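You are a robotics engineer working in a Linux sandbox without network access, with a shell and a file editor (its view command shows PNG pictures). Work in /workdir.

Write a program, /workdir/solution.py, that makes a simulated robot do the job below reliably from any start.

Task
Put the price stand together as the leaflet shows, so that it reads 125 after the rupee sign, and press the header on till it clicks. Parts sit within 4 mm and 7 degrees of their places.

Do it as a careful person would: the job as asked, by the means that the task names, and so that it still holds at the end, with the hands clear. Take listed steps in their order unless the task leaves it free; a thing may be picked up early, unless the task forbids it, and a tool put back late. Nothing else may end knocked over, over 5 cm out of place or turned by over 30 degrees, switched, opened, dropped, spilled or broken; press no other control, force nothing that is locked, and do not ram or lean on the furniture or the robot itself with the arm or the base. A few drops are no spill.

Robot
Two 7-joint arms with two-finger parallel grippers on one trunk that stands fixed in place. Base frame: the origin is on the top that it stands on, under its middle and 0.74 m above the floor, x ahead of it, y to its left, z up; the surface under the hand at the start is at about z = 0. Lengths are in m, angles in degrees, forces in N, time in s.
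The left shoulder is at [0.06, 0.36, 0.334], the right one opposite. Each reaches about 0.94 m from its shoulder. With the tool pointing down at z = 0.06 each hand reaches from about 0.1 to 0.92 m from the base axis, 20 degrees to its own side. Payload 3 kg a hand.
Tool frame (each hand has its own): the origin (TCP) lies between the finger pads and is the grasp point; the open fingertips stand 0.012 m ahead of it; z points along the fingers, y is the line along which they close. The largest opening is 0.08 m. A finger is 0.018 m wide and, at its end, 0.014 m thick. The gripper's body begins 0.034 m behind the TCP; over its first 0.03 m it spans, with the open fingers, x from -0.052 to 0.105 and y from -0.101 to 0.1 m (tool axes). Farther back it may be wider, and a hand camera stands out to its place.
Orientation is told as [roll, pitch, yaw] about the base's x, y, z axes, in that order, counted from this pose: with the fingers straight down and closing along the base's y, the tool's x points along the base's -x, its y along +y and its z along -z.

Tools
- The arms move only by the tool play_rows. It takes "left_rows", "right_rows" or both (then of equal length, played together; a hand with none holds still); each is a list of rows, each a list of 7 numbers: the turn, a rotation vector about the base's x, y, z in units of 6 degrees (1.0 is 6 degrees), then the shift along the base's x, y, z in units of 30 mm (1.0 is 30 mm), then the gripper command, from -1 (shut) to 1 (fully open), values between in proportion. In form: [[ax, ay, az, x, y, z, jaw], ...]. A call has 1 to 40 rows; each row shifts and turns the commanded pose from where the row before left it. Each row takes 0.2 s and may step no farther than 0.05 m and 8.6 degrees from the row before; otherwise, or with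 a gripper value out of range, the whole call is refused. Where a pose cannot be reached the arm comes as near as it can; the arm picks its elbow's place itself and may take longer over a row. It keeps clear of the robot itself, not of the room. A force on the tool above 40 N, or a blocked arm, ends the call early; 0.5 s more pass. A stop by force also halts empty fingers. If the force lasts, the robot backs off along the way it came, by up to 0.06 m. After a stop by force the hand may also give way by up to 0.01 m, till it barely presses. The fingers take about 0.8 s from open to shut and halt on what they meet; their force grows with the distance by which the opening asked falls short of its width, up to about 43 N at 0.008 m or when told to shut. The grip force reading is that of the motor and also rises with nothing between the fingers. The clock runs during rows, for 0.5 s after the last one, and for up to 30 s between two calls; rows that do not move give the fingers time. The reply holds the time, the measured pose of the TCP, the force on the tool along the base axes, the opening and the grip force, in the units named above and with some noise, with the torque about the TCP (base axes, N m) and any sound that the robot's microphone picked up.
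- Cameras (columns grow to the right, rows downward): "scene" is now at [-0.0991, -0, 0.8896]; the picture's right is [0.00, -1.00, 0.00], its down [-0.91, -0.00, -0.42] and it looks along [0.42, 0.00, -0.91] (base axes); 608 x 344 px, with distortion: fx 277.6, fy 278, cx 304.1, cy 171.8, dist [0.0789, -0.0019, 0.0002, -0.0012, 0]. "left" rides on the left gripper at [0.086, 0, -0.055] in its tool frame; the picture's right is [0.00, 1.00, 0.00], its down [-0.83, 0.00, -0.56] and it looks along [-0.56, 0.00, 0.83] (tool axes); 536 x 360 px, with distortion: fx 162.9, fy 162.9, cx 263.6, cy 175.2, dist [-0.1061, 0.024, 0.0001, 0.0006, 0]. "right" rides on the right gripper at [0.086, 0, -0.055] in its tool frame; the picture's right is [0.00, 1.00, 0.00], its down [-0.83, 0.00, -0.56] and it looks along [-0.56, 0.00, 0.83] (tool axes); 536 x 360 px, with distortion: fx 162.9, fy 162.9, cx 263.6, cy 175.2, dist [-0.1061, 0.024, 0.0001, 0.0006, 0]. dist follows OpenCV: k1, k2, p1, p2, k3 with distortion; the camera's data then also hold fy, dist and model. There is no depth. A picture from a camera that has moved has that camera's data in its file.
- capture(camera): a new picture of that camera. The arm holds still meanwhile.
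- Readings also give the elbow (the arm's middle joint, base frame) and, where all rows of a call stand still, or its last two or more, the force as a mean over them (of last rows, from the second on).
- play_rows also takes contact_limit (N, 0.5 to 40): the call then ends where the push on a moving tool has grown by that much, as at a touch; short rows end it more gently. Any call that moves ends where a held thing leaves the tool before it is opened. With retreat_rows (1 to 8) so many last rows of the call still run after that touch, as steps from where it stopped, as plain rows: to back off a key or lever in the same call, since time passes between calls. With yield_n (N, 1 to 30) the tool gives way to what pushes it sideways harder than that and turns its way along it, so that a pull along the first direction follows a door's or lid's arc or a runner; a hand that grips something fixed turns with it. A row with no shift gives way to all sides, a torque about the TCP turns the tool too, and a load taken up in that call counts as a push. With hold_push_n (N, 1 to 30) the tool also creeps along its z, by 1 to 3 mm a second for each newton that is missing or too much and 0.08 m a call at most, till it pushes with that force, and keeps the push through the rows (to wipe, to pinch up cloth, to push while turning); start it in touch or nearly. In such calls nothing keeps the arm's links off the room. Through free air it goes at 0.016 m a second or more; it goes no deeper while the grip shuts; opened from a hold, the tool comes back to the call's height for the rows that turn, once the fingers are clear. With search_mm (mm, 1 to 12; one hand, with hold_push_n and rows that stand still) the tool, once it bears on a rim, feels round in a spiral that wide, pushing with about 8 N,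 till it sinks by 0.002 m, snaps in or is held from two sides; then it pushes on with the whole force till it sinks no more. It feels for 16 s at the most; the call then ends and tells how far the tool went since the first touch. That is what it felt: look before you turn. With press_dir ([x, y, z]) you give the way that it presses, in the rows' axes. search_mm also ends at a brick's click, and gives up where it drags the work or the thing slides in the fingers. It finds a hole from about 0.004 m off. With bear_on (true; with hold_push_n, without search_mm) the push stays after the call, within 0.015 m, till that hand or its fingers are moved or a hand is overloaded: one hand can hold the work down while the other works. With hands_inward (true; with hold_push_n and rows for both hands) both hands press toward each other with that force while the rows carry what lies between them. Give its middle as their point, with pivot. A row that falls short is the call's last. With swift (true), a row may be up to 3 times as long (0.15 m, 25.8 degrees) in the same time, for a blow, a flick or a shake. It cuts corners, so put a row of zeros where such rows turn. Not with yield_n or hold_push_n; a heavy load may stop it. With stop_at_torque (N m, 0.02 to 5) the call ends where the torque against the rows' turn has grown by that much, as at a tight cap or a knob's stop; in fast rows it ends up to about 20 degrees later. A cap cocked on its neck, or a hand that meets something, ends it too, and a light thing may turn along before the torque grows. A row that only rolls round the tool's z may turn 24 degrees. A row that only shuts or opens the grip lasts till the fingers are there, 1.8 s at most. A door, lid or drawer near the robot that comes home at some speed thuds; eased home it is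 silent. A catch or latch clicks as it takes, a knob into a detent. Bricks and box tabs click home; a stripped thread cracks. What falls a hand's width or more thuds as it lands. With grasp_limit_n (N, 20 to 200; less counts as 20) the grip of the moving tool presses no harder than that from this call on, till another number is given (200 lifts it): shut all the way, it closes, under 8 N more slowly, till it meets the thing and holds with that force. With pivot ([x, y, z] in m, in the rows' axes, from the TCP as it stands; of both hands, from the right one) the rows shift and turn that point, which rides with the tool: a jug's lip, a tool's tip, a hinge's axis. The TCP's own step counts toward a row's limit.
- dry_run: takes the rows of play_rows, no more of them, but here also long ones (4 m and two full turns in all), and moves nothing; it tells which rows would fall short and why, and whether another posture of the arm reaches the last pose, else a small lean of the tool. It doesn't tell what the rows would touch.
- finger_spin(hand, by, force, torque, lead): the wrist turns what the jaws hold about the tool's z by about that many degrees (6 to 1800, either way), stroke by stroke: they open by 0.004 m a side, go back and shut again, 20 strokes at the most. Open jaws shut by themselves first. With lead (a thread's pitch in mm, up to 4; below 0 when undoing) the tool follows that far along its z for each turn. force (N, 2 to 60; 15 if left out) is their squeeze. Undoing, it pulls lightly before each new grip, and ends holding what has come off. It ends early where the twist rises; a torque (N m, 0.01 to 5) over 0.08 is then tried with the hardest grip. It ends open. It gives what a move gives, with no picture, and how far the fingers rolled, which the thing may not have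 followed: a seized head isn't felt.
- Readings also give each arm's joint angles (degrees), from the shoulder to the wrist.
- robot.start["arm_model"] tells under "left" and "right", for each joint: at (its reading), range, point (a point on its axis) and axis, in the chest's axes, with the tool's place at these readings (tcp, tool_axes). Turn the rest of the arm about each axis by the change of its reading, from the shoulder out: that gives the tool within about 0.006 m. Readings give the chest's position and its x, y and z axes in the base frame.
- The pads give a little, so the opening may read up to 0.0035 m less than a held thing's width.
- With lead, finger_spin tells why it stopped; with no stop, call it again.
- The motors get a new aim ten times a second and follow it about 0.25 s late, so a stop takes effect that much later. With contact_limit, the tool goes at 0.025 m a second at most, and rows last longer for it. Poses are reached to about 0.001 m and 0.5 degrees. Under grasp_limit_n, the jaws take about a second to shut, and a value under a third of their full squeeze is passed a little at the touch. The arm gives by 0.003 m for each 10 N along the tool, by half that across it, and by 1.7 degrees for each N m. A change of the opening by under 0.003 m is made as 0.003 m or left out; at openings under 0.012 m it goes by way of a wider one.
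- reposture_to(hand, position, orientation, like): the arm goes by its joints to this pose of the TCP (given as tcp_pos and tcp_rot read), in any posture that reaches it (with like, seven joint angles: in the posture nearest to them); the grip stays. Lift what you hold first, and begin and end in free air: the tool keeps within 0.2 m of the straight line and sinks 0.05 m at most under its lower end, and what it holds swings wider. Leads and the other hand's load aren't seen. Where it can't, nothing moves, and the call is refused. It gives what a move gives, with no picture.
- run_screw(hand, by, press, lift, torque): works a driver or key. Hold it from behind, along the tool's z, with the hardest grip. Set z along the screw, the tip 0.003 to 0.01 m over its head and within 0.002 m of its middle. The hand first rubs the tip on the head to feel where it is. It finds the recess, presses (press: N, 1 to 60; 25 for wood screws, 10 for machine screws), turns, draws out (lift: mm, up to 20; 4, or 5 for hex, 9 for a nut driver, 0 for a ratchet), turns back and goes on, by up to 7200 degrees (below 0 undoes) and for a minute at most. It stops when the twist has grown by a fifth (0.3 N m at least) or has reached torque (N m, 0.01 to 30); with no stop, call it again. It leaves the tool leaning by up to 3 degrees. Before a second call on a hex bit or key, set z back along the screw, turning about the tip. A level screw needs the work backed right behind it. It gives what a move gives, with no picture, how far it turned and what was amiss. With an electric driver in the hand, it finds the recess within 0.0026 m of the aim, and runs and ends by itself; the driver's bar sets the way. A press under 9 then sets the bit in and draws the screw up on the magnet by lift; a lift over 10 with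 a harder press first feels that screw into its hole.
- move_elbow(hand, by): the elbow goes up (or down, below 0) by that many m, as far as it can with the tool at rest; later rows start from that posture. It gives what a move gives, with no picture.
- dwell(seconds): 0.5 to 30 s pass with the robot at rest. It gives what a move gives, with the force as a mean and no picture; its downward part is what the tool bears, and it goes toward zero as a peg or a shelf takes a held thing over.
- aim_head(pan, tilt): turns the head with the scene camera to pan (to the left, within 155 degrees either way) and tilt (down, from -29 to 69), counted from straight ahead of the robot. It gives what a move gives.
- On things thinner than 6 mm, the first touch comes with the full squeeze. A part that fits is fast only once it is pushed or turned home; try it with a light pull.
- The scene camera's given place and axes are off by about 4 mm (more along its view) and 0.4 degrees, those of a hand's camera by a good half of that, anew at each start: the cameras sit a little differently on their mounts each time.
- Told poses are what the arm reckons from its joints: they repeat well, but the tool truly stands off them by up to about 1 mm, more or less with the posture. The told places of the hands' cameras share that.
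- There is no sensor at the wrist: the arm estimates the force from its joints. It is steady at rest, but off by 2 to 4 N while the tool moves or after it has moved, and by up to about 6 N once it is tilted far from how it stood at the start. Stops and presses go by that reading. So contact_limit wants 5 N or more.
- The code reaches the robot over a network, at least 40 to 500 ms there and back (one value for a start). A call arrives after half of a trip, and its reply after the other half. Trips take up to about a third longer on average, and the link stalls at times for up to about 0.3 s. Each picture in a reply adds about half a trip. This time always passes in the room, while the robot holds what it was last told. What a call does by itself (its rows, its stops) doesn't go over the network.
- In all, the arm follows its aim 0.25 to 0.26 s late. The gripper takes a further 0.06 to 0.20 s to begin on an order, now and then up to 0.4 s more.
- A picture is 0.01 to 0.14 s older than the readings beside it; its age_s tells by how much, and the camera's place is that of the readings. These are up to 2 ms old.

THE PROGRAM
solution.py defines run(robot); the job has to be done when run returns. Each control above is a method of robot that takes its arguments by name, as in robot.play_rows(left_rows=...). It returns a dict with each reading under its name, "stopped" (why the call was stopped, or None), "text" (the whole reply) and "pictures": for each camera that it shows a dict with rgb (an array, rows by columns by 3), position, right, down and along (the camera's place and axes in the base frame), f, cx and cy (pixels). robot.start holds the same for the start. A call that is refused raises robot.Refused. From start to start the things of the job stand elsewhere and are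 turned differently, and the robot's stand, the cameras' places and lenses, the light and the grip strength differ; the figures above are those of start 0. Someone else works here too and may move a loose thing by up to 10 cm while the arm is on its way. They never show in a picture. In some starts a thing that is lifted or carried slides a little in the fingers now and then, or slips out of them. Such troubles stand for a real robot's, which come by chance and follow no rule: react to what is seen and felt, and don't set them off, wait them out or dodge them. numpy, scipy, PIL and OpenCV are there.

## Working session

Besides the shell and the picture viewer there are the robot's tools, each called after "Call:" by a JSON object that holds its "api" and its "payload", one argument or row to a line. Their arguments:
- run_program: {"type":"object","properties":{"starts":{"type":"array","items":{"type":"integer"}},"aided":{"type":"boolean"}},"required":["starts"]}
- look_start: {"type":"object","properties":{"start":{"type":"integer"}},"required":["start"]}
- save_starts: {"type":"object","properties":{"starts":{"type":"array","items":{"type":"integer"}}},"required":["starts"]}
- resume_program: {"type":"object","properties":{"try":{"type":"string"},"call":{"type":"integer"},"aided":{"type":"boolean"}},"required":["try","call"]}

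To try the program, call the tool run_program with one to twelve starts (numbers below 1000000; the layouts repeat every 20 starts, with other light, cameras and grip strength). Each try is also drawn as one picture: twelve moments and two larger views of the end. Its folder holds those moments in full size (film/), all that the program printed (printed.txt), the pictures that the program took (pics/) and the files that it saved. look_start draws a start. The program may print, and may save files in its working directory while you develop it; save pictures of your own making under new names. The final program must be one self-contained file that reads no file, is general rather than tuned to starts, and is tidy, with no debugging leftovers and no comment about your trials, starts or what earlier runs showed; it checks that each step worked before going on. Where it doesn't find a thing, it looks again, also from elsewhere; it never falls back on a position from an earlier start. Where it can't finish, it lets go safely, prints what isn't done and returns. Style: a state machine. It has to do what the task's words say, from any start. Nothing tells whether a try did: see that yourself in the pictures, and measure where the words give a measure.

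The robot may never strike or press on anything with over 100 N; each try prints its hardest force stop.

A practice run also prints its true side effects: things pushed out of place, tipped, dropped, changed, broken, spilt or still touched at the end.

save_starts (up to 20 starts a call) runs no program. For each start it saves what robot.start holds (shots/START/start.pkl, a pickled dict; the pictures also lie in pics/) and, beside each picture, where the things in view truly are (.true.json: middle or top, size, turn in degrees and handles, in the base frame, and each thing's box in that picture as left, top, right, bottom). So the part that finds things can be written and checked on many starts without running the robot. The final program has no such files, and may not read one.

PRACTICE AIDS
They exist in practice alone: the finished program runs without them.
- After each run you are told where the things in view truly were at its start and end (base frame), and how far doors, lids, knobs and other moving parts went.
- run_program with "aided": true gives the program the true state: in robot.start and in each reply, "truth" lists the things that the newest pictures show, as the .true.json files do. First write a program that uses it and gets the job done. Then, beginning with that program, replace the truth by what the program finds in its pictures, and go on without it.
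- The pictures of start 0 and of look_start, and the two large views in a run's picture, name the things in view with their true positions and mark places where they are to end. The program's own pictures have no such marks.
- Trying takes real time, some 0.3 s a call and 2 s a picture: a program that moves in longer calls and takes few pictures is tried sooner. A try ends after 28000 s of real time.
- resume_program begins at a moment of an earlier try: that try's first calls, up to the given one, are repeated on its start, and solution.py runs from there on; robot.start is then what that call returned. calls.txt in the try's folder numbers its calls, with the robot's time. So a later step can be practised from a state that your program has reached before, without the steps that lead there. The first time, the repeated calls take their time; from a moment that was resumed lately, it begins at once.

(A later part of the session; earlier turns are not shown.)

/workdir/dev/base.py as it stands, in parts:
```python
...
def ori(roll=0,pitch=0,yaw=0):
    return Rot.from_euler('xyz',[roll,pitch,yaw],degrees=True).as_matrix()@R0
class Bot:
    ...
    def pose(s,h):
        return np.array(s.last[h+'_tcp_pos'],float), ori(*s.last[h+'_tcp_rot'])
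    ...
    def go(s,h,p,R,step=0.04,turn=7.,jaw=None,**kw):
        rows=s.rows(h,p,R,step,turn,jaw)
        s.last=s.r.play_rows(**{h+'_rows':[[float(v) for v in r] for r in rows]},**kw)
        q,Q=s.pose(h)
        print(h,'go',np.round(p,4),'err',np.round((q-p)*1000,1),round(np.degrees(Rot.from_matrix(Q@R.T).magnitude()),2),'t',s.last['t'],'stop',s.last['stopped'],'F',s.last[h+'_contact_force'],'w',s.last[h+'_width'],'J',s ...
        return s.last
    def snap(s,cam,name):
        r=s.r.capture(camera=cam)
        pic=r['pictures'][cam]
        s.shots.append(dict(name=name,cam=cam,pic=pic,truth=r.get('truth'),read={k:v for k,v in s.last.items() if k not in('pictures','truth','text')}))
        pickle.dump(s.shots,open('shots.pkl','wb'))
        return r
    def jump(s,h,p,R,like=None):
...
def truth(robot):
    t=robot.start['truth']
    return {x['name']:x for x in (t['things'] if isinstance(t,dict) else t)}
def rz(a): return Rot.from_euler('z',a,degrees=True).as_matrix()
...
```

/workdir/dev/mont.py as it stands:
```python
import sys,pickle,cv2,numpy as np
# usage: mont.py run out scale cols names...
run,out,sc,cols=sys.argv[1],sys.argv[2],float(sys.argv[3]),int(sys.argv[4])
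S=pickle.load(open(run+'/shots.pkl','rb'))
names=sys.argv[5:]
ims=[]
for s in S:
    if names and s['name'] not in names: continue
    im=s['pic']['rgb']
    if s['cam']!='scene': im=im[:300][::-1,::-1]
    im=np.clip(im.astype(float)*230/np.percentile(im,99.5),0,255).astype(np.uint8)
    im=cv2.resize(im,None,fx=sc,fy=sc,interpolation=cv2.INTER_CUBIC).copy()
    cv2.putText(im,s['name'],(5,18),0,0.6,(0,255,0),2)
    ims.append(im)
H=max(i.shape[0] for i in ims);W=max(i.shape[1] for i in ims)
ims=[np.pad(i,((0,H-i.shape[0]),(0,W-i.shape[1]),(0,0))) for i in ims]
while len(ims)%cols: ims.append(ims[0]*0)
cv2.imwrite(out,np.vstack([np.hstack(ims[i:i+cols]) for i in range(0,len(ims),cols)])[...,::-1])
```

View /tmp/a.png

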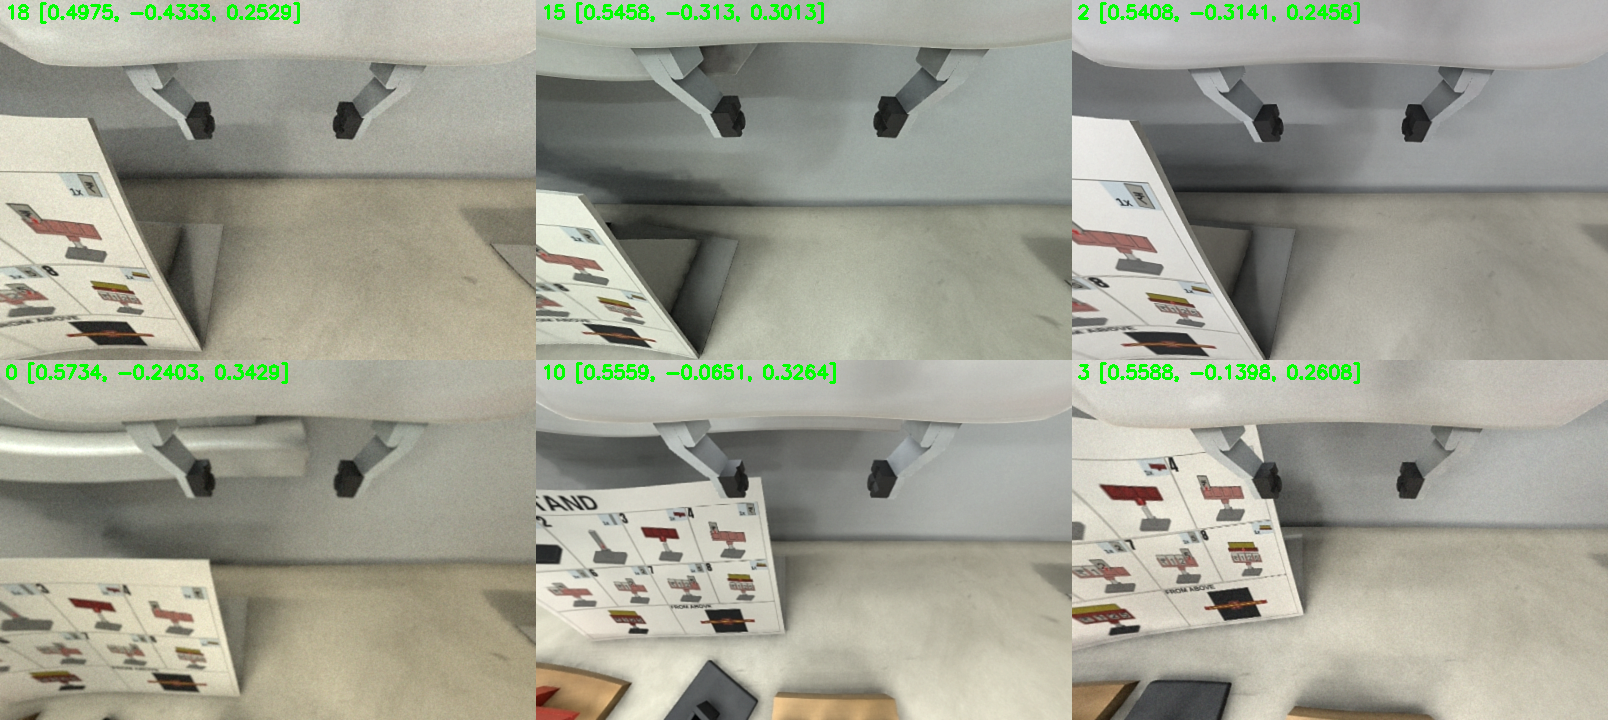

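```bash
cd /workdir; cat >> dev/base.py <<'E'
def park(b,h):
    sg=1 if h=='left' else -1
    b.jump(h,[0.06+0.36*np.cos(1.0),sg*(0.36+0.36*np.sin(1.0)),0.38],ori(0,0,sg*57))
    b.jump(h,[-0.19,sg*0.62,0.38],ori(0,0,sg*134))
def retract(b):
    for h in('left','right'):
        p,R=b.pose(h); b.go(h,[p[0]-0.02,p[1],0.38],R); b.go(h,[0.41,p[1],0.38],R)
E
cat dev/kin.py dev/base.py > solution.py; cat >> solution.py <<'E'
def run(robot):
    b=Bot(robot)
    T=truth(robot)
    retract(b); park(b,'left')
    b.jump('right',[0.33,0.05,0.25],ori(0,0,45))
    F=np.array(T['price stand foot']['centre']); F[2]=0
    for k,(o,y,z) in enumerate([((0,0,0),45,0.16),((0,0,0),90,0.12),((0,0,0),135,0.12),((0.03,0,0),0,0.08),((0,0.04,0),90,0.07)]):
        b.go('right',F+o+[0,0,z],ori(0,0,y)); b.snap('right','foot%d'%k)
    b.go('right',F+[0,0,0.16],ori(0,0,90))
    P=np.array(T['price frame']['centre']); P[2]=0; Y=rz(T['price frame']['yaw']+90)
    for k,(o,y,z) in enumerate([((-0.02,-0.06,0),90,0.16),((0,-0.04,0),90,0.12),((0,0.02,0),90,0.115),((0,0.09,0),90,0.115),((0.0,0,0),45,0.115),((0.03,0,0),0,0.115),((0.03,-0.06,0),0,0.115),((0.05,-0.02,0),0,0.13),((-0.02,0,0),135,0.115),((-0.03,-0.02,0),180,0.115),
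        ((-0.075,-0.04,0),135,0.115),((-0.075,-0.09,0),90,0.115),((-0.075,-0.02,0),90,0.115),((-0.075,-0.04,0),30,0.115),((-0.11,-0.03,0),45,0.115)]):
        b.go('right',P+Y@o+[0,0,z],Y@ori(0,0,y)); b.snap('right','fr%d'%k)
    b.go('right',[0.33,0.05,0.25],ori(0,0,60))
    b.jump('right',[0.40,-0.3,0.38],ori(0,0,0)); park(b,'right')
    b.jump('left',[0.40,0.3,0.38],ori(0,0,0))
    b.jump('left',[0.33,0.0,0.25],ori(0,0,-45))
    P=np.array(T['tile holder']['centre']); P[2]=0; Y=rz(T['tile holder']['yaw']+90)
    for k,(o,y,z) in enumerate([((0,0.03,0),-60,0.2),((-0.03,0,0),0,0.17),((-0.03,0.03,0),0,0.125),((0.03,0.0,0),0,0.125),((0.035,0.064,0),-90,0.125),((-0.035,0,0),-90,0.11),((0,0,0),-140,0.125)]):
        b.go('left',P+Y@o+[0,0,z],Y@ori(0,0,y)); b.snap('left','ti%d'%k)
E
```

```text
(no output)
```

Call:
{"api": "run_program", "payload": {
  "starts": [4],
  "aided": true
}}

```text
start 4: the program ran to its end; ended at 112 s after 68 calls; force stops 0; side effects: none; picture: runs/005_start4/film.png
truly, at the start (base frame, m): price stand foot middle [0.302, 0.027, 0.023], turned -63.0 degrees; square stem middle [0.263, 0.298, 0.049], turned -87.0 degrees; price frame middle [0.396, 0.305, 0.057], turned -87.0 degrees; rupee sign tile middle [0.29, -0.205, 0.043], turned -90.0 degrees; figure one tile middle [0.36, -0.269, 0.065], turned -90.0 degrees; figure two tile middle [0.36, -0.141, 0.065], turned -90.0 degrees; figure five tile middle [0.29, -0.141, 0.043], turned -90.0 degrees; offer header middle [0.321, 0.301, 0.053], turned -87.0 degrees; price stand leaflet middle [0.559, 0.112, 0.133], turned -94.0 degrees; figure three tile middle [0.36, -0.205, 0.065], turned -90.0 degrees; tile holder middle [0.325, -0.205, 0.02], turned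 -90.0 degrees; figure seven tile middle [0.29, -0.269, 0.043], turned -90.0 degrees; parts holder middle [0.331, 0.301, 0.017], turned -87.0 degrees
truly, at the end (base frame, m): price stand foot middle [0.302, 0.027, 0.023], turned -63.0 degrees; square stem middle [0.263, 0.298, 0.049], turned -87.0 degrees; price frame middle [0.396, 0.305, 0.057], turned -87.0 degrees; rupee sign tile middle [0.29, -0.205, 0.043], turned -90.0 degrees; figure one tile middle [0.36, -0.269, 0.065], turned -90.0 degrees; figure two tile middle [0.36, -0.141, 0.065], turned -90.0 degrees; figure five tile middle [0.29, -0.141, 0.043], turned -90.0 degrees; offer header middle [0.321, 0.301, 0.053], turned -87.0 degrees; figure three tile middle [0.36, -0.205, 0.065], turned -90.0 degrees; figure seven tile middle [0.29, -0.269, 0.043], turned -90.0 degrees; tile holder middle [0.325, -0.205, 0.02], turned -90.0 degrees; price stand leaflet middle [0.559, 0.112, 0.133], turned -94.0 degrees; rakhi packet middle [0.015, -0.675, 0.009], turned -87.0 degrees
.5] []
right go [0.3221 0.2811 0.115 ] err [-0.1  0.4  0.3] 0.3 t 67.9 stop None F [0.2, -0.9, -0.9] w 0.0802 J [62.6, 40.4, 6.0, 92.3, -5.0, 47.7, -22.6] []
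right go [0.3232 0.2611 0.115 ] err [-0.6  0.1 -0.8] 0.3 t 71.2 stop None F [-0.3, -1.5, -0.5] w 0.0802 J [72.4, 37.6, -6.0, 97.6, 5.2, 45.3, 31.1] []
right go [0.2877 0.2693 0.115 ] err [ 0.1 -0.7  0.7] 0.54 t 73.3 stop None F [-0.5, -1.4, -0.6] w 0.0802 J [72.6, 36.2, -2.7, 99.7, 1.9, 43.9, 20.8] []
right go [0.33 0.05 0.25] err [ 0.4  0.1 -0.1] 0.3 t 76.2 stop None F [1.0, -0.3, 0.3] w 0.0802 J [61.1, -3.3, -4.5, 135.6, -0.1, 47.8, -3.1] []
  ik True [ 10. -39.   0. 147.   0.  71.  10.]
right jump [ 0.4  -0.3   0.38] err [-0.1 -0.2 -0.1] 0.14 t 78.9 stop None J [9.8, -38.7, 0.2, 147.5, 0.2, 71.1, 9.8]
  ik True [-57. -36.   0. 145.   0.  70.  -0.]
right jump [ 0.2545 -0.6629  0.38  ] err [-0.4  0.4  0.2] 0.22 t 81.8 stop None J [-57.2, -35.9, -0.1, 145.6, 0.0, 70.1, -0.2]
  ik True [-134.  -36.   -0.  145.   -0.   70.    0.]
right jump [-0.19 -0.62  0.38] err [-0.7  0.2 -0.4] 0.41 t 85.0 stop None J [-130.4, -35.4, -3.2, 145.2, -1.6, 70.3, 1.5]
  ik True [ 10. -39.  -0. 147.  -0.  71.  10.]
left jump [0.4  0.3  0.38] err [ 0.3  0.5 -0.1] 0.22 t 90.8 stop None J [9.3, -38.7, 0.5, 147.5, 0.4, 71.1, 9.8]
  ik True [ 53. -10.  -0. 143.  -0.  47.   8.]
left jump [0.33 0.   0.25] err [-1.  -0.3 -0.2] 0.37 t 93.0 stop None J [51.0, -10.0, 2.2, 143.1, 0.5, 47.2, 7.6]
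left go [ 0.325 -0.175  0.2  ] err [1.  0.2 0. ] 0.1 t 94.9 stop None F [0.0, 0.7, -0.3] w 0.0802 J [55.7, 17.6, 8.3, 116.0, -3.4, 46.6, 6.0] []
left go [ 0.295 -0.205  0.17 ] err [0.2 0.5 0.5] 0.33 t 98.2 stop None F [-1.2, 1.1, -0.3] w 0.0802 J [68.2, 22.3, -0.8, 113.4, 0.3, 44.1, 67.5] []
left go [ 0.295 -0.175  0.125] err [ 0.1 -0.5 -0.2] 0.24 t 100.1 stop None F [-1.4, 0.6, -1.0] w 0.0802 J [67.0, 23.5, -0.7, 120.0, 0.4, 36.3, 66.1] []
left go [ 0.355 -0.205  0.125] err [ 0.4  0.1 -0.2] 0.45 t 102.0 stop None F [-0.8, 0.2, -0.5] w 0.0802 J [63.4, 30.8, -1.1, 107.5, 0.8, 41.9, 61.5] []
left go [ 0.36  -0.141  0.125] err [0.1 0.2 0.2] 0.32 t 106.0 stop None F [-1.0, 0.5, -0.3] w 0.0802 J [43.6, 24.1, 15.5, 120.2, -10.4, 36.7, -23.9] []
left go [ 0.29  -0.205  0.11 ] err [ 0.4 -0.3 -0.1] 0.54 t 108.1 stop None F [-0.1, 0.4, -0.7] w 0.0802 J [53.6, 29.7, 14.6, 113.5, -11.4, 38.6, -14.2] []
left go [ 0.325 -0.205  0.125] err [-0.7 -0.6 -0.6] 0.32 t 111.2 stop None F [-1.8, 0.2, -0.5] w 0.0802 J [42.0, 31.5, 24.1, 110.3, -18.4, 42.0, -63.4] []
```

```bash
cd /workdir; python3 dev/mont.py runs/005_start4 /tmp/a.png 1.2 3 foot1 foot3 foot4 fr1 fr2 fr4 fr5 fr6 fr9 fr10 fr11 fr13 ti1 ti3 ti5
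```

```text
(no output)
```

View /tmp/a.png

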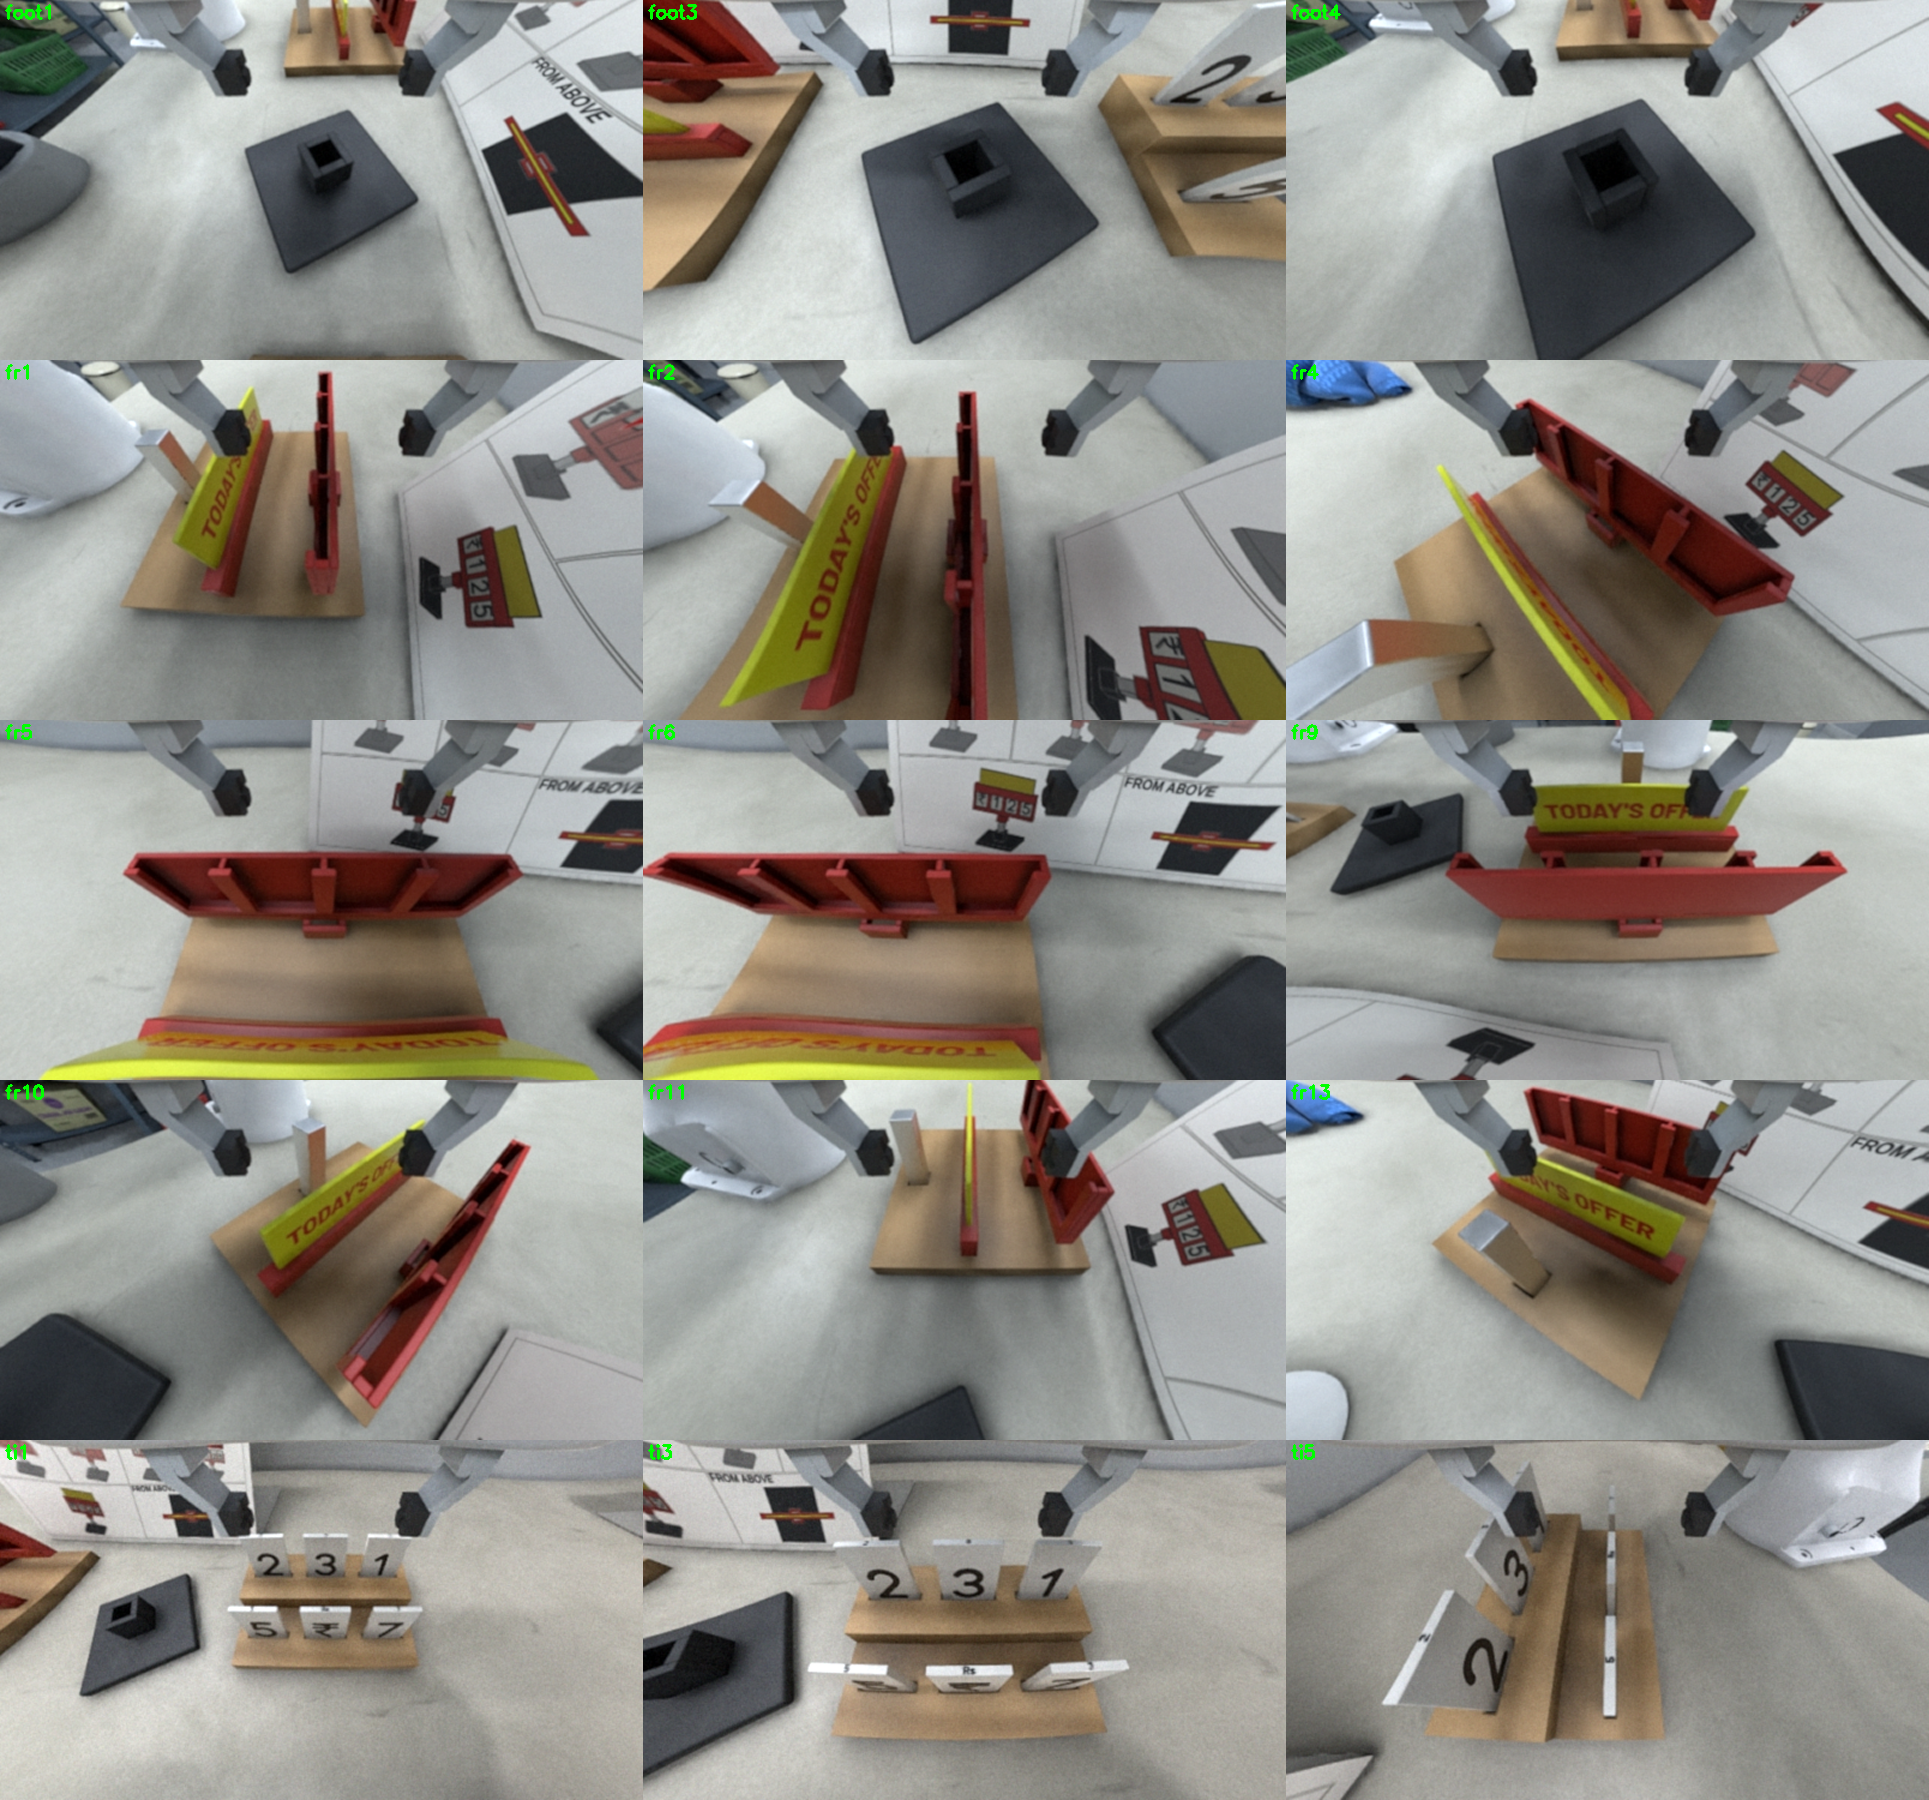

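```bash
cd /workdir; cat > dev/zoom.py <<'E'
import sys,pickle,cv2,numpy as np
# zoom.py out cols scale  run:name:x0:y0:w:h ...   (coordinates in the upright picture, 536x300)
out,cols,sc=sys.argv[1],int(sys.argv[2]),float(sys.argv[3]); ims=[]
for a in sys.argv[4:]:
    run,name,x,y,w,h=a.split(':'); x,y,w,h=map(int,(x,y,w,h))
    s=[s for s in pickle.load(open(run+'/shots.pkl','rb')) if s['name']==name][0]
    im=s['pic']['rgb']
    if s['cam']!='scene': im=im[:300][::-1,::-1]
    im=im[y:y+h,x:x+w]; im=(np.clip(im.astype(float)/np.percentile(im,99.5),0,1)**0.6*255).astype(np.uint8)
    im=cv2.resize(im,None,fx=sc,fy=sc,interpolation=cv2.INTER_CUBIC).copy(); cv2.putText(im,name,(5,18),0,0.6,(0,255,0),2); ims.append(im)
H=max(i.shape[0] for i in ims);W=max(i.shape[1] for i in ims)
ims=[np.pad(i,((0,H-i.shape[0]),(0,W-i.shape[1]),(0,0))) for i in ims]
while len(ims)%cols: ims.append(ims[0]*0)
cv2.imwrite(out,np.vstack([np.hstack(ims[i:i+cols]) for i in range(0,len(ims),cols)])[...,::-1])
E
R=runs/005_start4; python3 dev/zoom.py /tmp/a.png 3 5 $R:fr9:270:95:120:100 $R:fr9:380:95:120:100 $R:fr5:210:95:120:100 $R:fr10:250:190:120:100 $R:fr10:300:120:120:100 $R:fr2:210:130:120:100
```

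```text
(no output)
```

View /tmp/a.png

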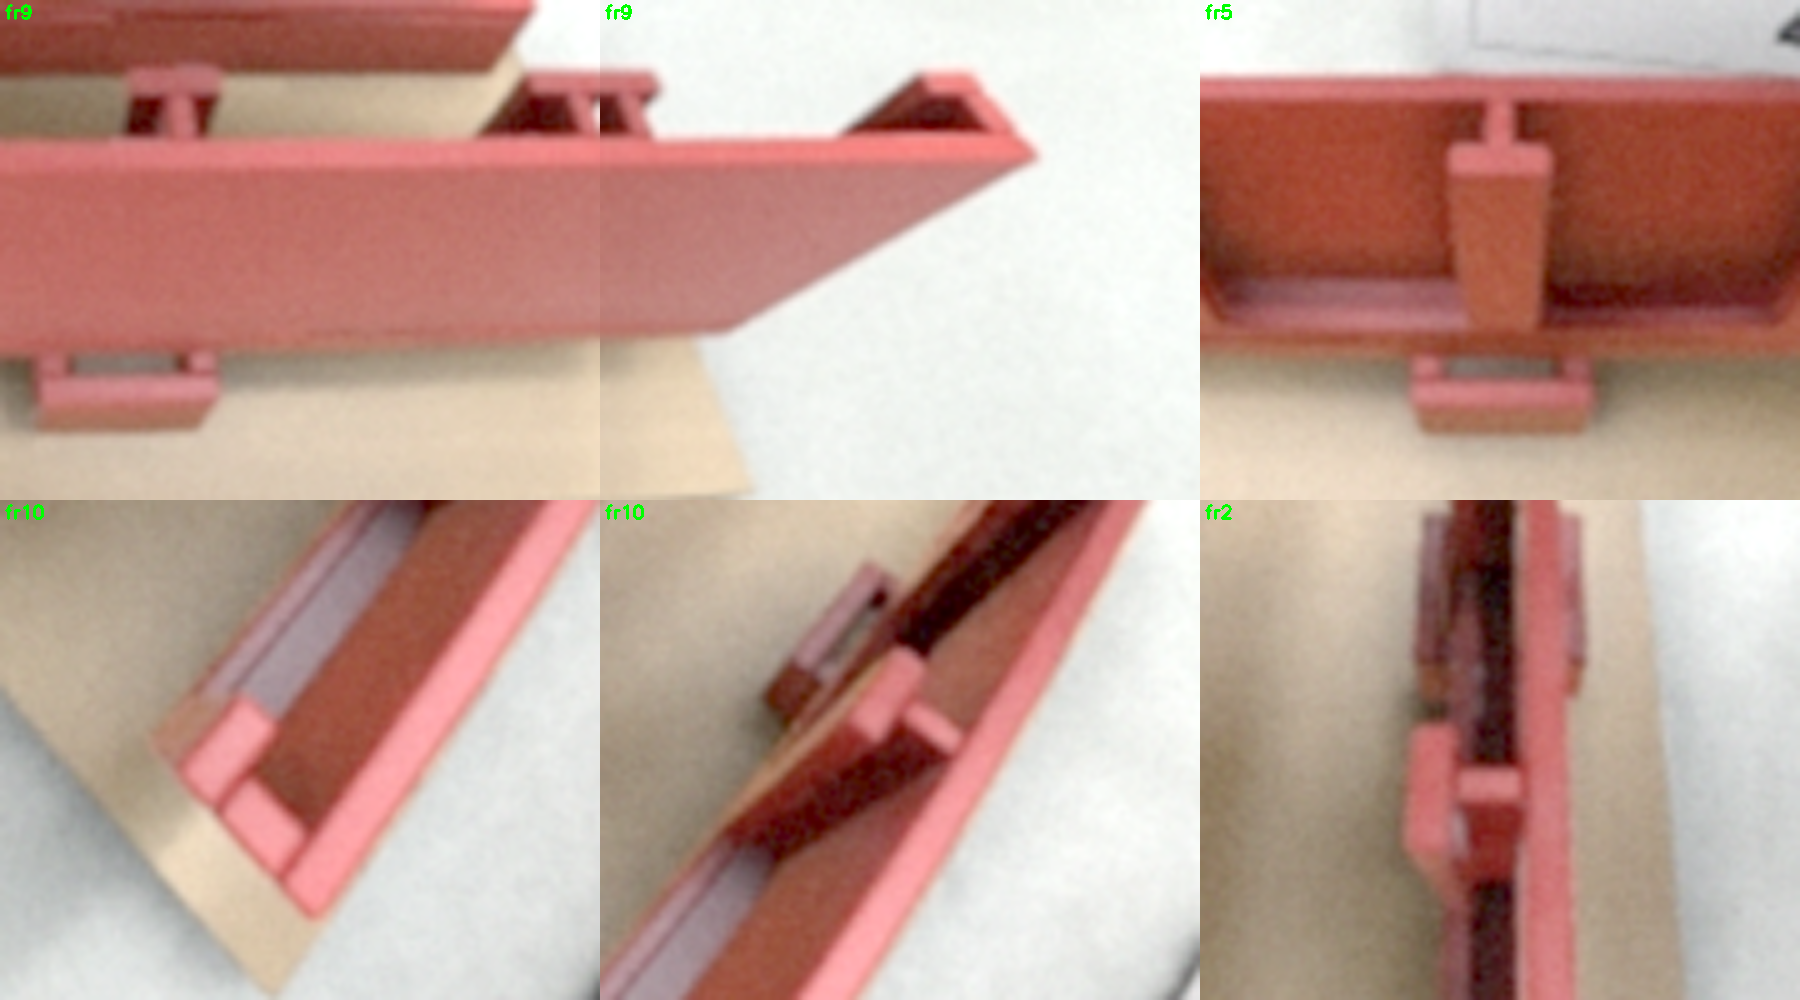

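```bash
cd /workdir; cat > dev/vis0.py <<'E'
"""first fitter, used offline to measure the parts"""
import numpy as np, cv2, pickle
from scipy.spatial.transform import Rotation as Rot
from scipy.optimize import least_squares
R0=np.diag([-1.,1.,-1.])
def ori(r=0,p=0,y=0): return Rot.from_euler('xyz',[r,p,y],degrees=True).as_matrix()@R0
def rz(a): return Rot.from_euler('z',a,degrees=True).as_matrix()
def ex(v): return cv2.Rodrigues(np.asarray(v,float))[0]
class View:
    def __init__(s,shot):
        p=shot['pic']; s.name=shot['name']; s.h=shot['cam']; s.rgb=p['rgb']; s.im=cv2.GaussianBlur(p['rgb'].astype(np.float32),(0,0),0.6)
        s.c0=np.array(p['position']); s.R0=Rot.from_matrix(np.array([p['right'],p['down'],p['along']]).T).as_matrix()
        s.f=np.array([p['f'],p.get('fy',p['f'])]); s.pp=np.array([p['cx'],p['cy']]); s.d=np.array(p['dist'])
        s.tcp=np.array(shot['read'][s.h+'_tcp_pos']); s.T=ori(*shot['read'][s.h+'_tcp_rot']); s.w=shot['read'][s.h+'_width']
        s.set(np.zeros(6))
    def set(s,m): s.c=s.c0+s.R0@m[:3]; s.R=s.R0@ex(m[3:])
    def proj(s,P):
        q=(P-s.c)@s.R; z=np.maximum(q[...,2],1e-4); x=q[...,0]/z; y=q[...,1]/z; r=np.minimum(x*x+y*y,9)
        k1,k2,p1,p2,k3=s.d; g=1+r*(k1+r*(k2+r*k3))
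        return np.stack([x*g+2*p1*x*y+p2*(r+2*x*x),y*g+p1*(r+2*y*y)+2*p2*x*y],-1)*s.f+s.pp
def cast(c,D,bodies):
    best=np.full(len(D),np.inf); idx=np.full(len(D),-1); nrm=np.zeros((len(D),3)); k=0
    for (p,R,B) in bodies:
        o=(c-p)@R; d=D@R; d=np.where(np.abs(d)<1e-12,1e-12,d)
        a=(B[None,:,0::2]-o)/d[:,None]; b=(B[None,:,1::2]-o)/d[:,None]
        lo=np.minimum(a,b); t=lo.max(2); t=np.where((t<=np.maximum(a,b).min(2))&(t>0),t,np.inf)
        j=t.argmin(1); i=np.arange(len(D)); t=t[i,j]; ax=lo[i,j].argmax(1); m=t<best
        best[m]=t[m]; idx[m]=k*100+j[m]; nrm[m]=(-np.sign(d[i,ax])[:,None]*R.T[ax])[m]; k+=1
    return best,idx,nrm
def samples(v,bodies,k,mats,step=3,wide=2.0):
    p,R,B=bodies[k]; U=[];J=[];A=[]
    for j,b in enumerate(B):
        lo,hi=b[0::2],b[1::2]
        for ax in range(3):
            for s1 in (0,1):
                for s2 in (0,1):
                    u=np.zeros((2,3)); u[:,(ax+1)%3]=s1; u[:,(ax+2)%3]=s2; u[1,ax]=1
                    e=(lo+u*(hi-lo))@R.T+p
                    if (((e-v.c)@v.R)[:,2]<0.005).all(): continue
                    L=min(400,np.linalg.norm(np.diff(v.proj(e),axis=0))); 
                    if L<5: continue
                    n=max(1,int((L-4)/step)); t=(2+(np.arange(n)+.5)*(L-4)/n)/L
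                    U.append(u[0]+t[:,None]*(u[1]-u[0])); J+=[j]*n; A+=[ax]*n
    if not U: return None
    U=np.vstack(U);J=np.array(J);A=np.array(A)
    P=(B[J,0::2]+U*(B[J,1::2]-B[J,0::2]))@R.T+p; Tn=R.T[A]
    uv=v.proj(P); ok=(uv[:,0]>8)&(uv[:,0]<528)&(uv[:,1]>8)&(uv[:,1]<280)&(((P-v.c)@v.R)[:,2]>0.01)
    U,J,P,Tn,uv=U[ok],J[ok],P[ok],Tn[ok],uv[ok]
    if not len(P): return None
    D=P-v.c; N=np.cross(D,Tn); N/=np.linalg.norm(N,axis=1)[:,None]+1e-12
    t=v.proj(P+1e-4*Tn)-uv; t/=np.linalg.norm(t,axis=1)[:,None]+1e-12; n=np.c_[-t[:,1],t[:,0]]
    g=((v.proj(P+1e-4*N)-uv)*n).sum(1)/1e-4; N=N/g[:,None]
    H=[cast(v.c,D+o*N,bodies) for o in(-0.03,0.03,-wide,wide)]
    dist=np.linalg.norm(D,axis=1)
    own=[(h[1]==k*100+J)&(np.abs(h[0]-1)*dist<0.0006) for h in H[:2]]
    front=[(h[0]-1)*dist>-0.0006 for h in H[:2]]
    M=[np.array([mats(i) for i in h[1]]) for h in H]
    sil=M[0]!=M[1]; crease=(H[0][2]*H[1][2]).sum(1)<0.5
    clean=(M[0]==M[2])&(M[1]==M[3])&(np.abs(H[0][2]-H[2][2]).sum(1)<.1)&(np.abs(H[1][2]-H[3][2]).sum(1)<.1)
    ok=(own[0]|own[1])&front[0]&front[1]&(sil|crease)&clean&(M[0]!='X')&(M[1]!='X')
    return dict(U=U[ok],J=J[ok],uv=uv[ok],n=n[ok],sil=sil[ok],m0=M[0][ok],m1=M[1][ok])
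def measure(v,uv,n,rng):
    s=np.arange(-rng-1,rng+1.01,0.25); t=np.c_[-n[:,1],n[:,0]]
    pr=0
    for o in(-1,0,1):
        q=(uv[:,None]+o*t[:,None]+s[None,:,None]*n[:,None]).astype(np.float32)
        pr=pr+cv2.remap(v.im,q[...,0],q[...,1],cv2.INTER_CUBIC,borderMode=cv2.BORDER_REPLICATE)/3
    d=pr[:,4:]-pr[:,:-4]; s=s[2:-2]; g=np.linalg.norm(d,axis=2)
    pk=(g[:,1:-1]>=g[:,:-2])&(g[:,1:-1]>g[:,2:]); sc=np.where(pk,g[:,1:-1]*np.exp(-0.5*(s[1:-1]/(rng*0.7))**2),0)
    j=sc.argmax(1)+1; i=np.arange(len(uv)); a,b,c=g[i,j-1],g[i,j],g[i,j+1]
    off=s[j]+0.25*0.5*(a-c)/np.minimum(a-2*b+c,-1e-6)
    return off,np.where(sc.max(1)>0,b,0),np.sign(d[i,j].sum(1))
def fingers(v):
    w=v.w/2
    B=[[-.011,.011,w-.002,w+.017,-.014,.014],[-.012,.012,w,w+.035,-.04,-.006]]
    B+=[[b[0],b[1],-b[3],-b[2],b[4],b[5]] for b in B]
    return (v.tcp,v.T,np.array(B))
def draw(v,S,sc=2):
    im=cv2.resize(np.clip(v.rgb*(240/np.percentile(v.rgb,99)),0,255).astype(np.uint8),None,fx=sc,fy=sc,interpolation=cv2.INTER_CUBIC)
    for uv,col in S:
        for q in (uv+.5)*sc-.5: cv2.circle(im,(int(q[0]*16),int(q[1]*16)),10,col,-1,cv2.LINE_AA,4)
    return im[:300*sc][::-1,::-1]
E
cat > dev/dims.py <<'E'
import sys; sys.path.insert(0,'dev')
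from vis0 import *
np.set_printoptions(precision=3,suppress=True,linewidth=170)
def sym(B): return B+[[b[0],b[1],-b[3],-b[2],b[4],b[5]] for b in B]
def tube(o,i,z0,z1): return [[-o,-i,-o,o,z0,z1],[i,o,-o,o,z0,z1],[-i,i,-o,-i,z0,z1],[-i,i,i,o,z0,z1]]
D=dict(fL=99,fT=7.2,fs=3.2,fe=4,fp=48.3,fd=1.5,fl=5,fle=8,fH=78,fb=20,ff=24,flow=28,so=15,si=10.6,sh=18,
       ph=62.5,pt=10,po=17,pi=10.6,pH=46,hL=99,hT=7,hh=20,yL=84,yT=2,yH=70,bz=18,bx=95,by=110,st=10,sH=85,
       tw=22,tt=2.5,tH=70,kz=17,kz2=39,kx=70,ky=100,kstep=0,bias=0)
def models(d):
    g=type('g',(),d)
    fr=[[g.fs,g.fT,-g.fL,g.fL,g.fb,g.fH],[-g.fT,g.fs,-g.fL,g.fL,g.fb,g.ff],[-g.fT,-g.fs,-g.fL,g.fL,g.ff,g.flow],[-g.fs,g.fs,-g.fd,g.fd,g.ff,g.fH],[-g.fT,-g.fs,-g.fl,g.fl,g.flow,g.fH]]
    fr+=sym([[-g.fs,g.fs,g.fp-g.fd,g.fp+g.fd,g.ff,g.fH],[-g.fT,-g.fs,g.fp-g.fl,g.fp+g.fl,g.flow,g.fH],[-g.fs,g.fs,g.fL-g.fe,g.fL,g.ff,g.fH],[-g.fT,-g.fs,g.fL-g.fle,g.fL,g.flow,g.fH]])
    fr+=tube(g.so,g.si,0,g.sh)
    M=dict(frame=(fr,'r'),foot=([[-g.ph,g.ph,-g.ph,g.ph,0,g.pt]]+tube(g.po,g.pi,g.pt,g.pH),'k'),
      header=([[-g.hT,g.hT,-g.hL,g.hL,0,g.hh],[-g.yT,g.yT,-g.yL,g.yL,g.hh,g.yH]],'ry'),board=([[-g.bx,g.bx,-g.by,g.by,0,g.bz]],'w'),stem=([[-g.st,g.st,-g.st,g.st,0,g.sH]],'s'),
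      rack=([[-g.kx,g.kstep,-g.ky,g.ky,0,g.kz],[g.kstep,g.kx,-g.ky,g.ky,0,g.kz2]],'w'))
    for i in range(6): M['t%d'%i]=([[-g.tt,g.tt,-g.tw,g.tw,0,g.tH]],'t')
    return {k:(np.array(b)/1000,m) for k,(b,m) in M.items()}
def fit(views,P,free,d=D,rngs=(6,4,3,2,1.5,1.5),out='/tmp/a.png',show=(),hard=()):
    names=list(P); nv=len(views); no=len(names)
    x=np.zeros(6+6*nv+3*no+len(free)); d=dict(d); d0=dict(d)
    sig=np.r_[[.003]*3,[.005]*3,np.tile([.0004]*3+[.001]*3,nv),np.tile([.005,.005,.05],no),[.05 if f in hard else 3 for f in free]]
    def unpack(x):
        dd=dict(d0); dd.update({f:d0[f]+x[6+6*nv+3*no+i] for i,f in enumerate(free)}); M=models(dd)
        o=x[6+6*nv:]; bodies=[(np.array(P[n][0])+[o[3*i],o[3*i+1],0],rz(P[n][1]+np.degrees(o[3*i+2])),M[n][0]) for i,n in enumerate(names)]
        for i,v in enumerate(views): v.set(x[:6]+x[6+6*i:12+6*i])
        return dd,M,bodies
    for it,rng in enumerate(rngs):
        dd,M,bodies=unpack(x); obs=[]
        def mats(i):
            if i<0: return '-'
            if i//100>=no: return 'X'
            m=M[names[i//100]][1]; return m[min(i%100,len(m)-1)]
        for v in views:
            for k in range(no):
                S=samples(v,bodies+[fingers(v)],k,mats,wide=max(1.5,min(rng,3)))
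                if S is None or not len(S['uv']): continue
                off,g,pol=measure(v,S['uv'],S['n'],rng); ok=g>4
                S={a:b[ok] for a,b in S.items()}; S['q']=S['uv']+off[ok,None]*S['n']; S['w']=np.minimum(g[ok]/15,1)*np.where(S['sil'],1,.6); S['pol']=pol[ok]
                obs.append((v,k,S))
        def res(x,raw=False):
            dd,M,bodies=unpack(x); r=[]
            for v,k,S in obs:
                p,R,B=bodies[k]; J=S['J']; Q=(B[J,0::2]+S['U']*(B[J,1::2]-B[J,0::2]))@R.T+p
                r.append((((v.proj(Q)-S['q'])*S['n']).sum(1)+dd['bias']*S['pol'])*(1 if raw else S['w']))
            return r if raw else np.concatenate(r)
        c=max(.25,rng/5); act=np.arange(len(x)) if it>=1 else np.arange(len(x)-len(free))
        r0=res(x); Jm=np.array([(res(x+np.eye(len(x))[i]*sig[i]*.01)-r0)/.01 for i in act]).T; u=np.zeros(len(act))
        for _ in range(6):
            r=r0+Jm@u; w=1/(1+(r/c)**2)/c**2/4
            Hh=Jm.T@(Jm*w[:,None])+np.eye(len(act)); u=u-np.linalg.solve(Hh,Jm.T@(w*r)+x[act]/sig[act]+u)
        x[act]+=u*sig[act]
        print(it,len(r0),'med',np.median(np.abs(r0)).round(3),np.median(np.abs(res(x))).round(3))
    dd,M,bodies=unpack(x); sd=np.sqrt(np.diag(np.linalg.inv(Hh)))*sig
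    print('mount',x[:3]*1000,np.degrees(x[3:6]),'sd',sd[:3]*1000)
    vv=x[6:6+6*nv].reshape(-1,6); print('view rms',vv[:,:3].std(0)*1000,np.degrees(vv[:,3:].std(0)))
    for n,b in zip(names,bodies): print(n,b[0]*1000,round(np.degrees(np.arctan2(b[1][1,0],b[1][0,0])),2))
    print({f:'%.2f(%.2f)'%(dd[f],sd[len(x)-len(free)+i]) for i,f in enumerate(free)})
    rr=res(x,True); ims=[]
    for v in views:
        if v.name in show:
            ims.append(draw(v,sum([[(S['uv'][np.abs(r)<.5],(0,255,0)),(S['uv'][np.abs(r)>=.5],(0,0,255))] for (w,k,S),r in zip(obs,rr) if w is v],[]),2)[:,130:-130])
    if ims: cv2.imwrite(out,np.vstack([np.hstack(ims[i:i+2]) for i in range(0,len(ims),2)])[...,::-1])
    return dd
if __name__=='__main__':
    S=pickle.load(open('runs/005_start4/shots.pkl','rb'))
    V=[View(s) for s in S if s['cam']=='right']
    P=dict(frame=([.396,.305,.018],3),header=([.321,.301,.018],3),board=([.331,.301,0],3),stem=([.263,.298,.006],3),foot=([.302,.027,0],27))
    fit(V,P,'fL fT fs fe fp fd fl fle fH fb ff flow so si sh ph pt po pi pH hL hT hh yL yT yH bz bx by st sH bias'.split(),show=('foot3','fr4','fr5','fr9'),hard=('fL','ph'),rngs=(6,4,3,2,2,1.5,1.5,1.5))
    V=[View(s) for s in S if s['cam']=='left']
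    P=dict(rack=([.325,-.205,0],0)); P.update({'t%d'%i:([.29+.07*(i//3),-.269+.064*(i%3),.008+.022*(i//3)],0) for i in range(6)})
    fit(V,P,'tw tt tH kz kz2 kx ky kstep bias'.split(),hard=('ky',))
E
time python3 dev/dims.py
```

```text
0 12727 med 1.243 0.559
1 12455 med 0.423 0.263
2 11862 med 0.237 0.154
3 13510 med 0.156 0.136
4 13693 med 0.136 0.132
5 13979 med 0.134 0.13
6 13954 med 0.129 0.129
7 13963 med 0.13 0.13
mount [-0.918  0.913  2.309] [ 0.064 -0.009 -0.046] sd [0.139 0.132 0.144]
view rms [0.319 0.598 0.523] [0.046 0.04  0.035]
frame [396.432 304.946  18.   ] 2.88
header [321.499 300.899  18.   ] 2.88
board [331.535 301.475   0.   ] 2.9
stem [263.165 298.122   6.   ] 1.85
foot [301.988  25.78    0.   ] 27.28
{'fL': '98.97(0.05)', 'fT': '6.77(0.02)', 'fs': '3.26(0.03)', 'fe': '3.38(0.11)', 'fp': '48.44(0.08)', 'fd': '1.35(0.08)', 'fl': '5.29(0.07)', 'fle': '7.37(0.09)', 'fH': '77.32(0.10)', 'fb': '20.17(0.11)', 'ff': '27.40(0.24)', 'flow': '32.43(0.15)', 'so': '14.82(0.06)', 'si': '10.78(0.11)', 'sh': '19.41(0.27)', 'ph': '62.33(0.04)', 'pt': '11.29(0.11)', 'po': '16.46(0.11)', 'pi': '10.37(0.09)', 'pH': '45.38(0.19)', 'hL': '98.61(0.10)', 'hT': '6.95(0.03)', 'hh': '24.71(0.09)', 'yL': '84.80(0.09)', 'yT': '1.86(0.02)', 'yH': '69.16(0.09)', 'bz': '17.32(0.09)', 'bx': '95.30(0.07)', 'by': '110.20(0.08)', 'st': '9.62(0.03)', 'sH': '84.32(0.13)', 'bias': '-0.06(0.01)'}
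0 2729 med 0.95 0.19
1 2634 med 0.168 0.127
2 2580 med 0.123 0.121
3 3023 med 0.124 0.121
4 3052 med 0.119 0.118
5 3076 med 0.119 0.12
mount [-0.888  0.65  -2.631] [-0.118 -0.038 -0.04 ] sd [0.392 0.359 0.483]
view rms [0.185 0.105 0.109] [0.018 0.014 0.014]
rack [ 324.006 -205.8      0.   ] 0.04
t0 [ 289.078 -269.659    8.   ] -0.05
t1 [ 289.136 -205.78     8.   ] 0.06
t2 [ 289.085 -141.731    8.   ] 0.02
t3 [ 359.195 -269.863   30.   ] -0.02
t4 [ 359.149 -205.874   30.   ] -0.13
t5 [ 359.181 -141.864   30.   ] 0.02
{'tw': '21.76(0.05)', 'tt': '2.45(0.03)', 'tH': '69.36(0.49)', 'kz': '16.21(0.51)', 'kz2': '38.35(0.52)', 'kx': '69.85(0.08)', 'ky': '100.00(0.05)', 'kstep': '-0.09(0.09)', 'bias': '-0.02(0.03)'}
real	0m21.701s
user	0m23.225s
sys	0m0.333s
```

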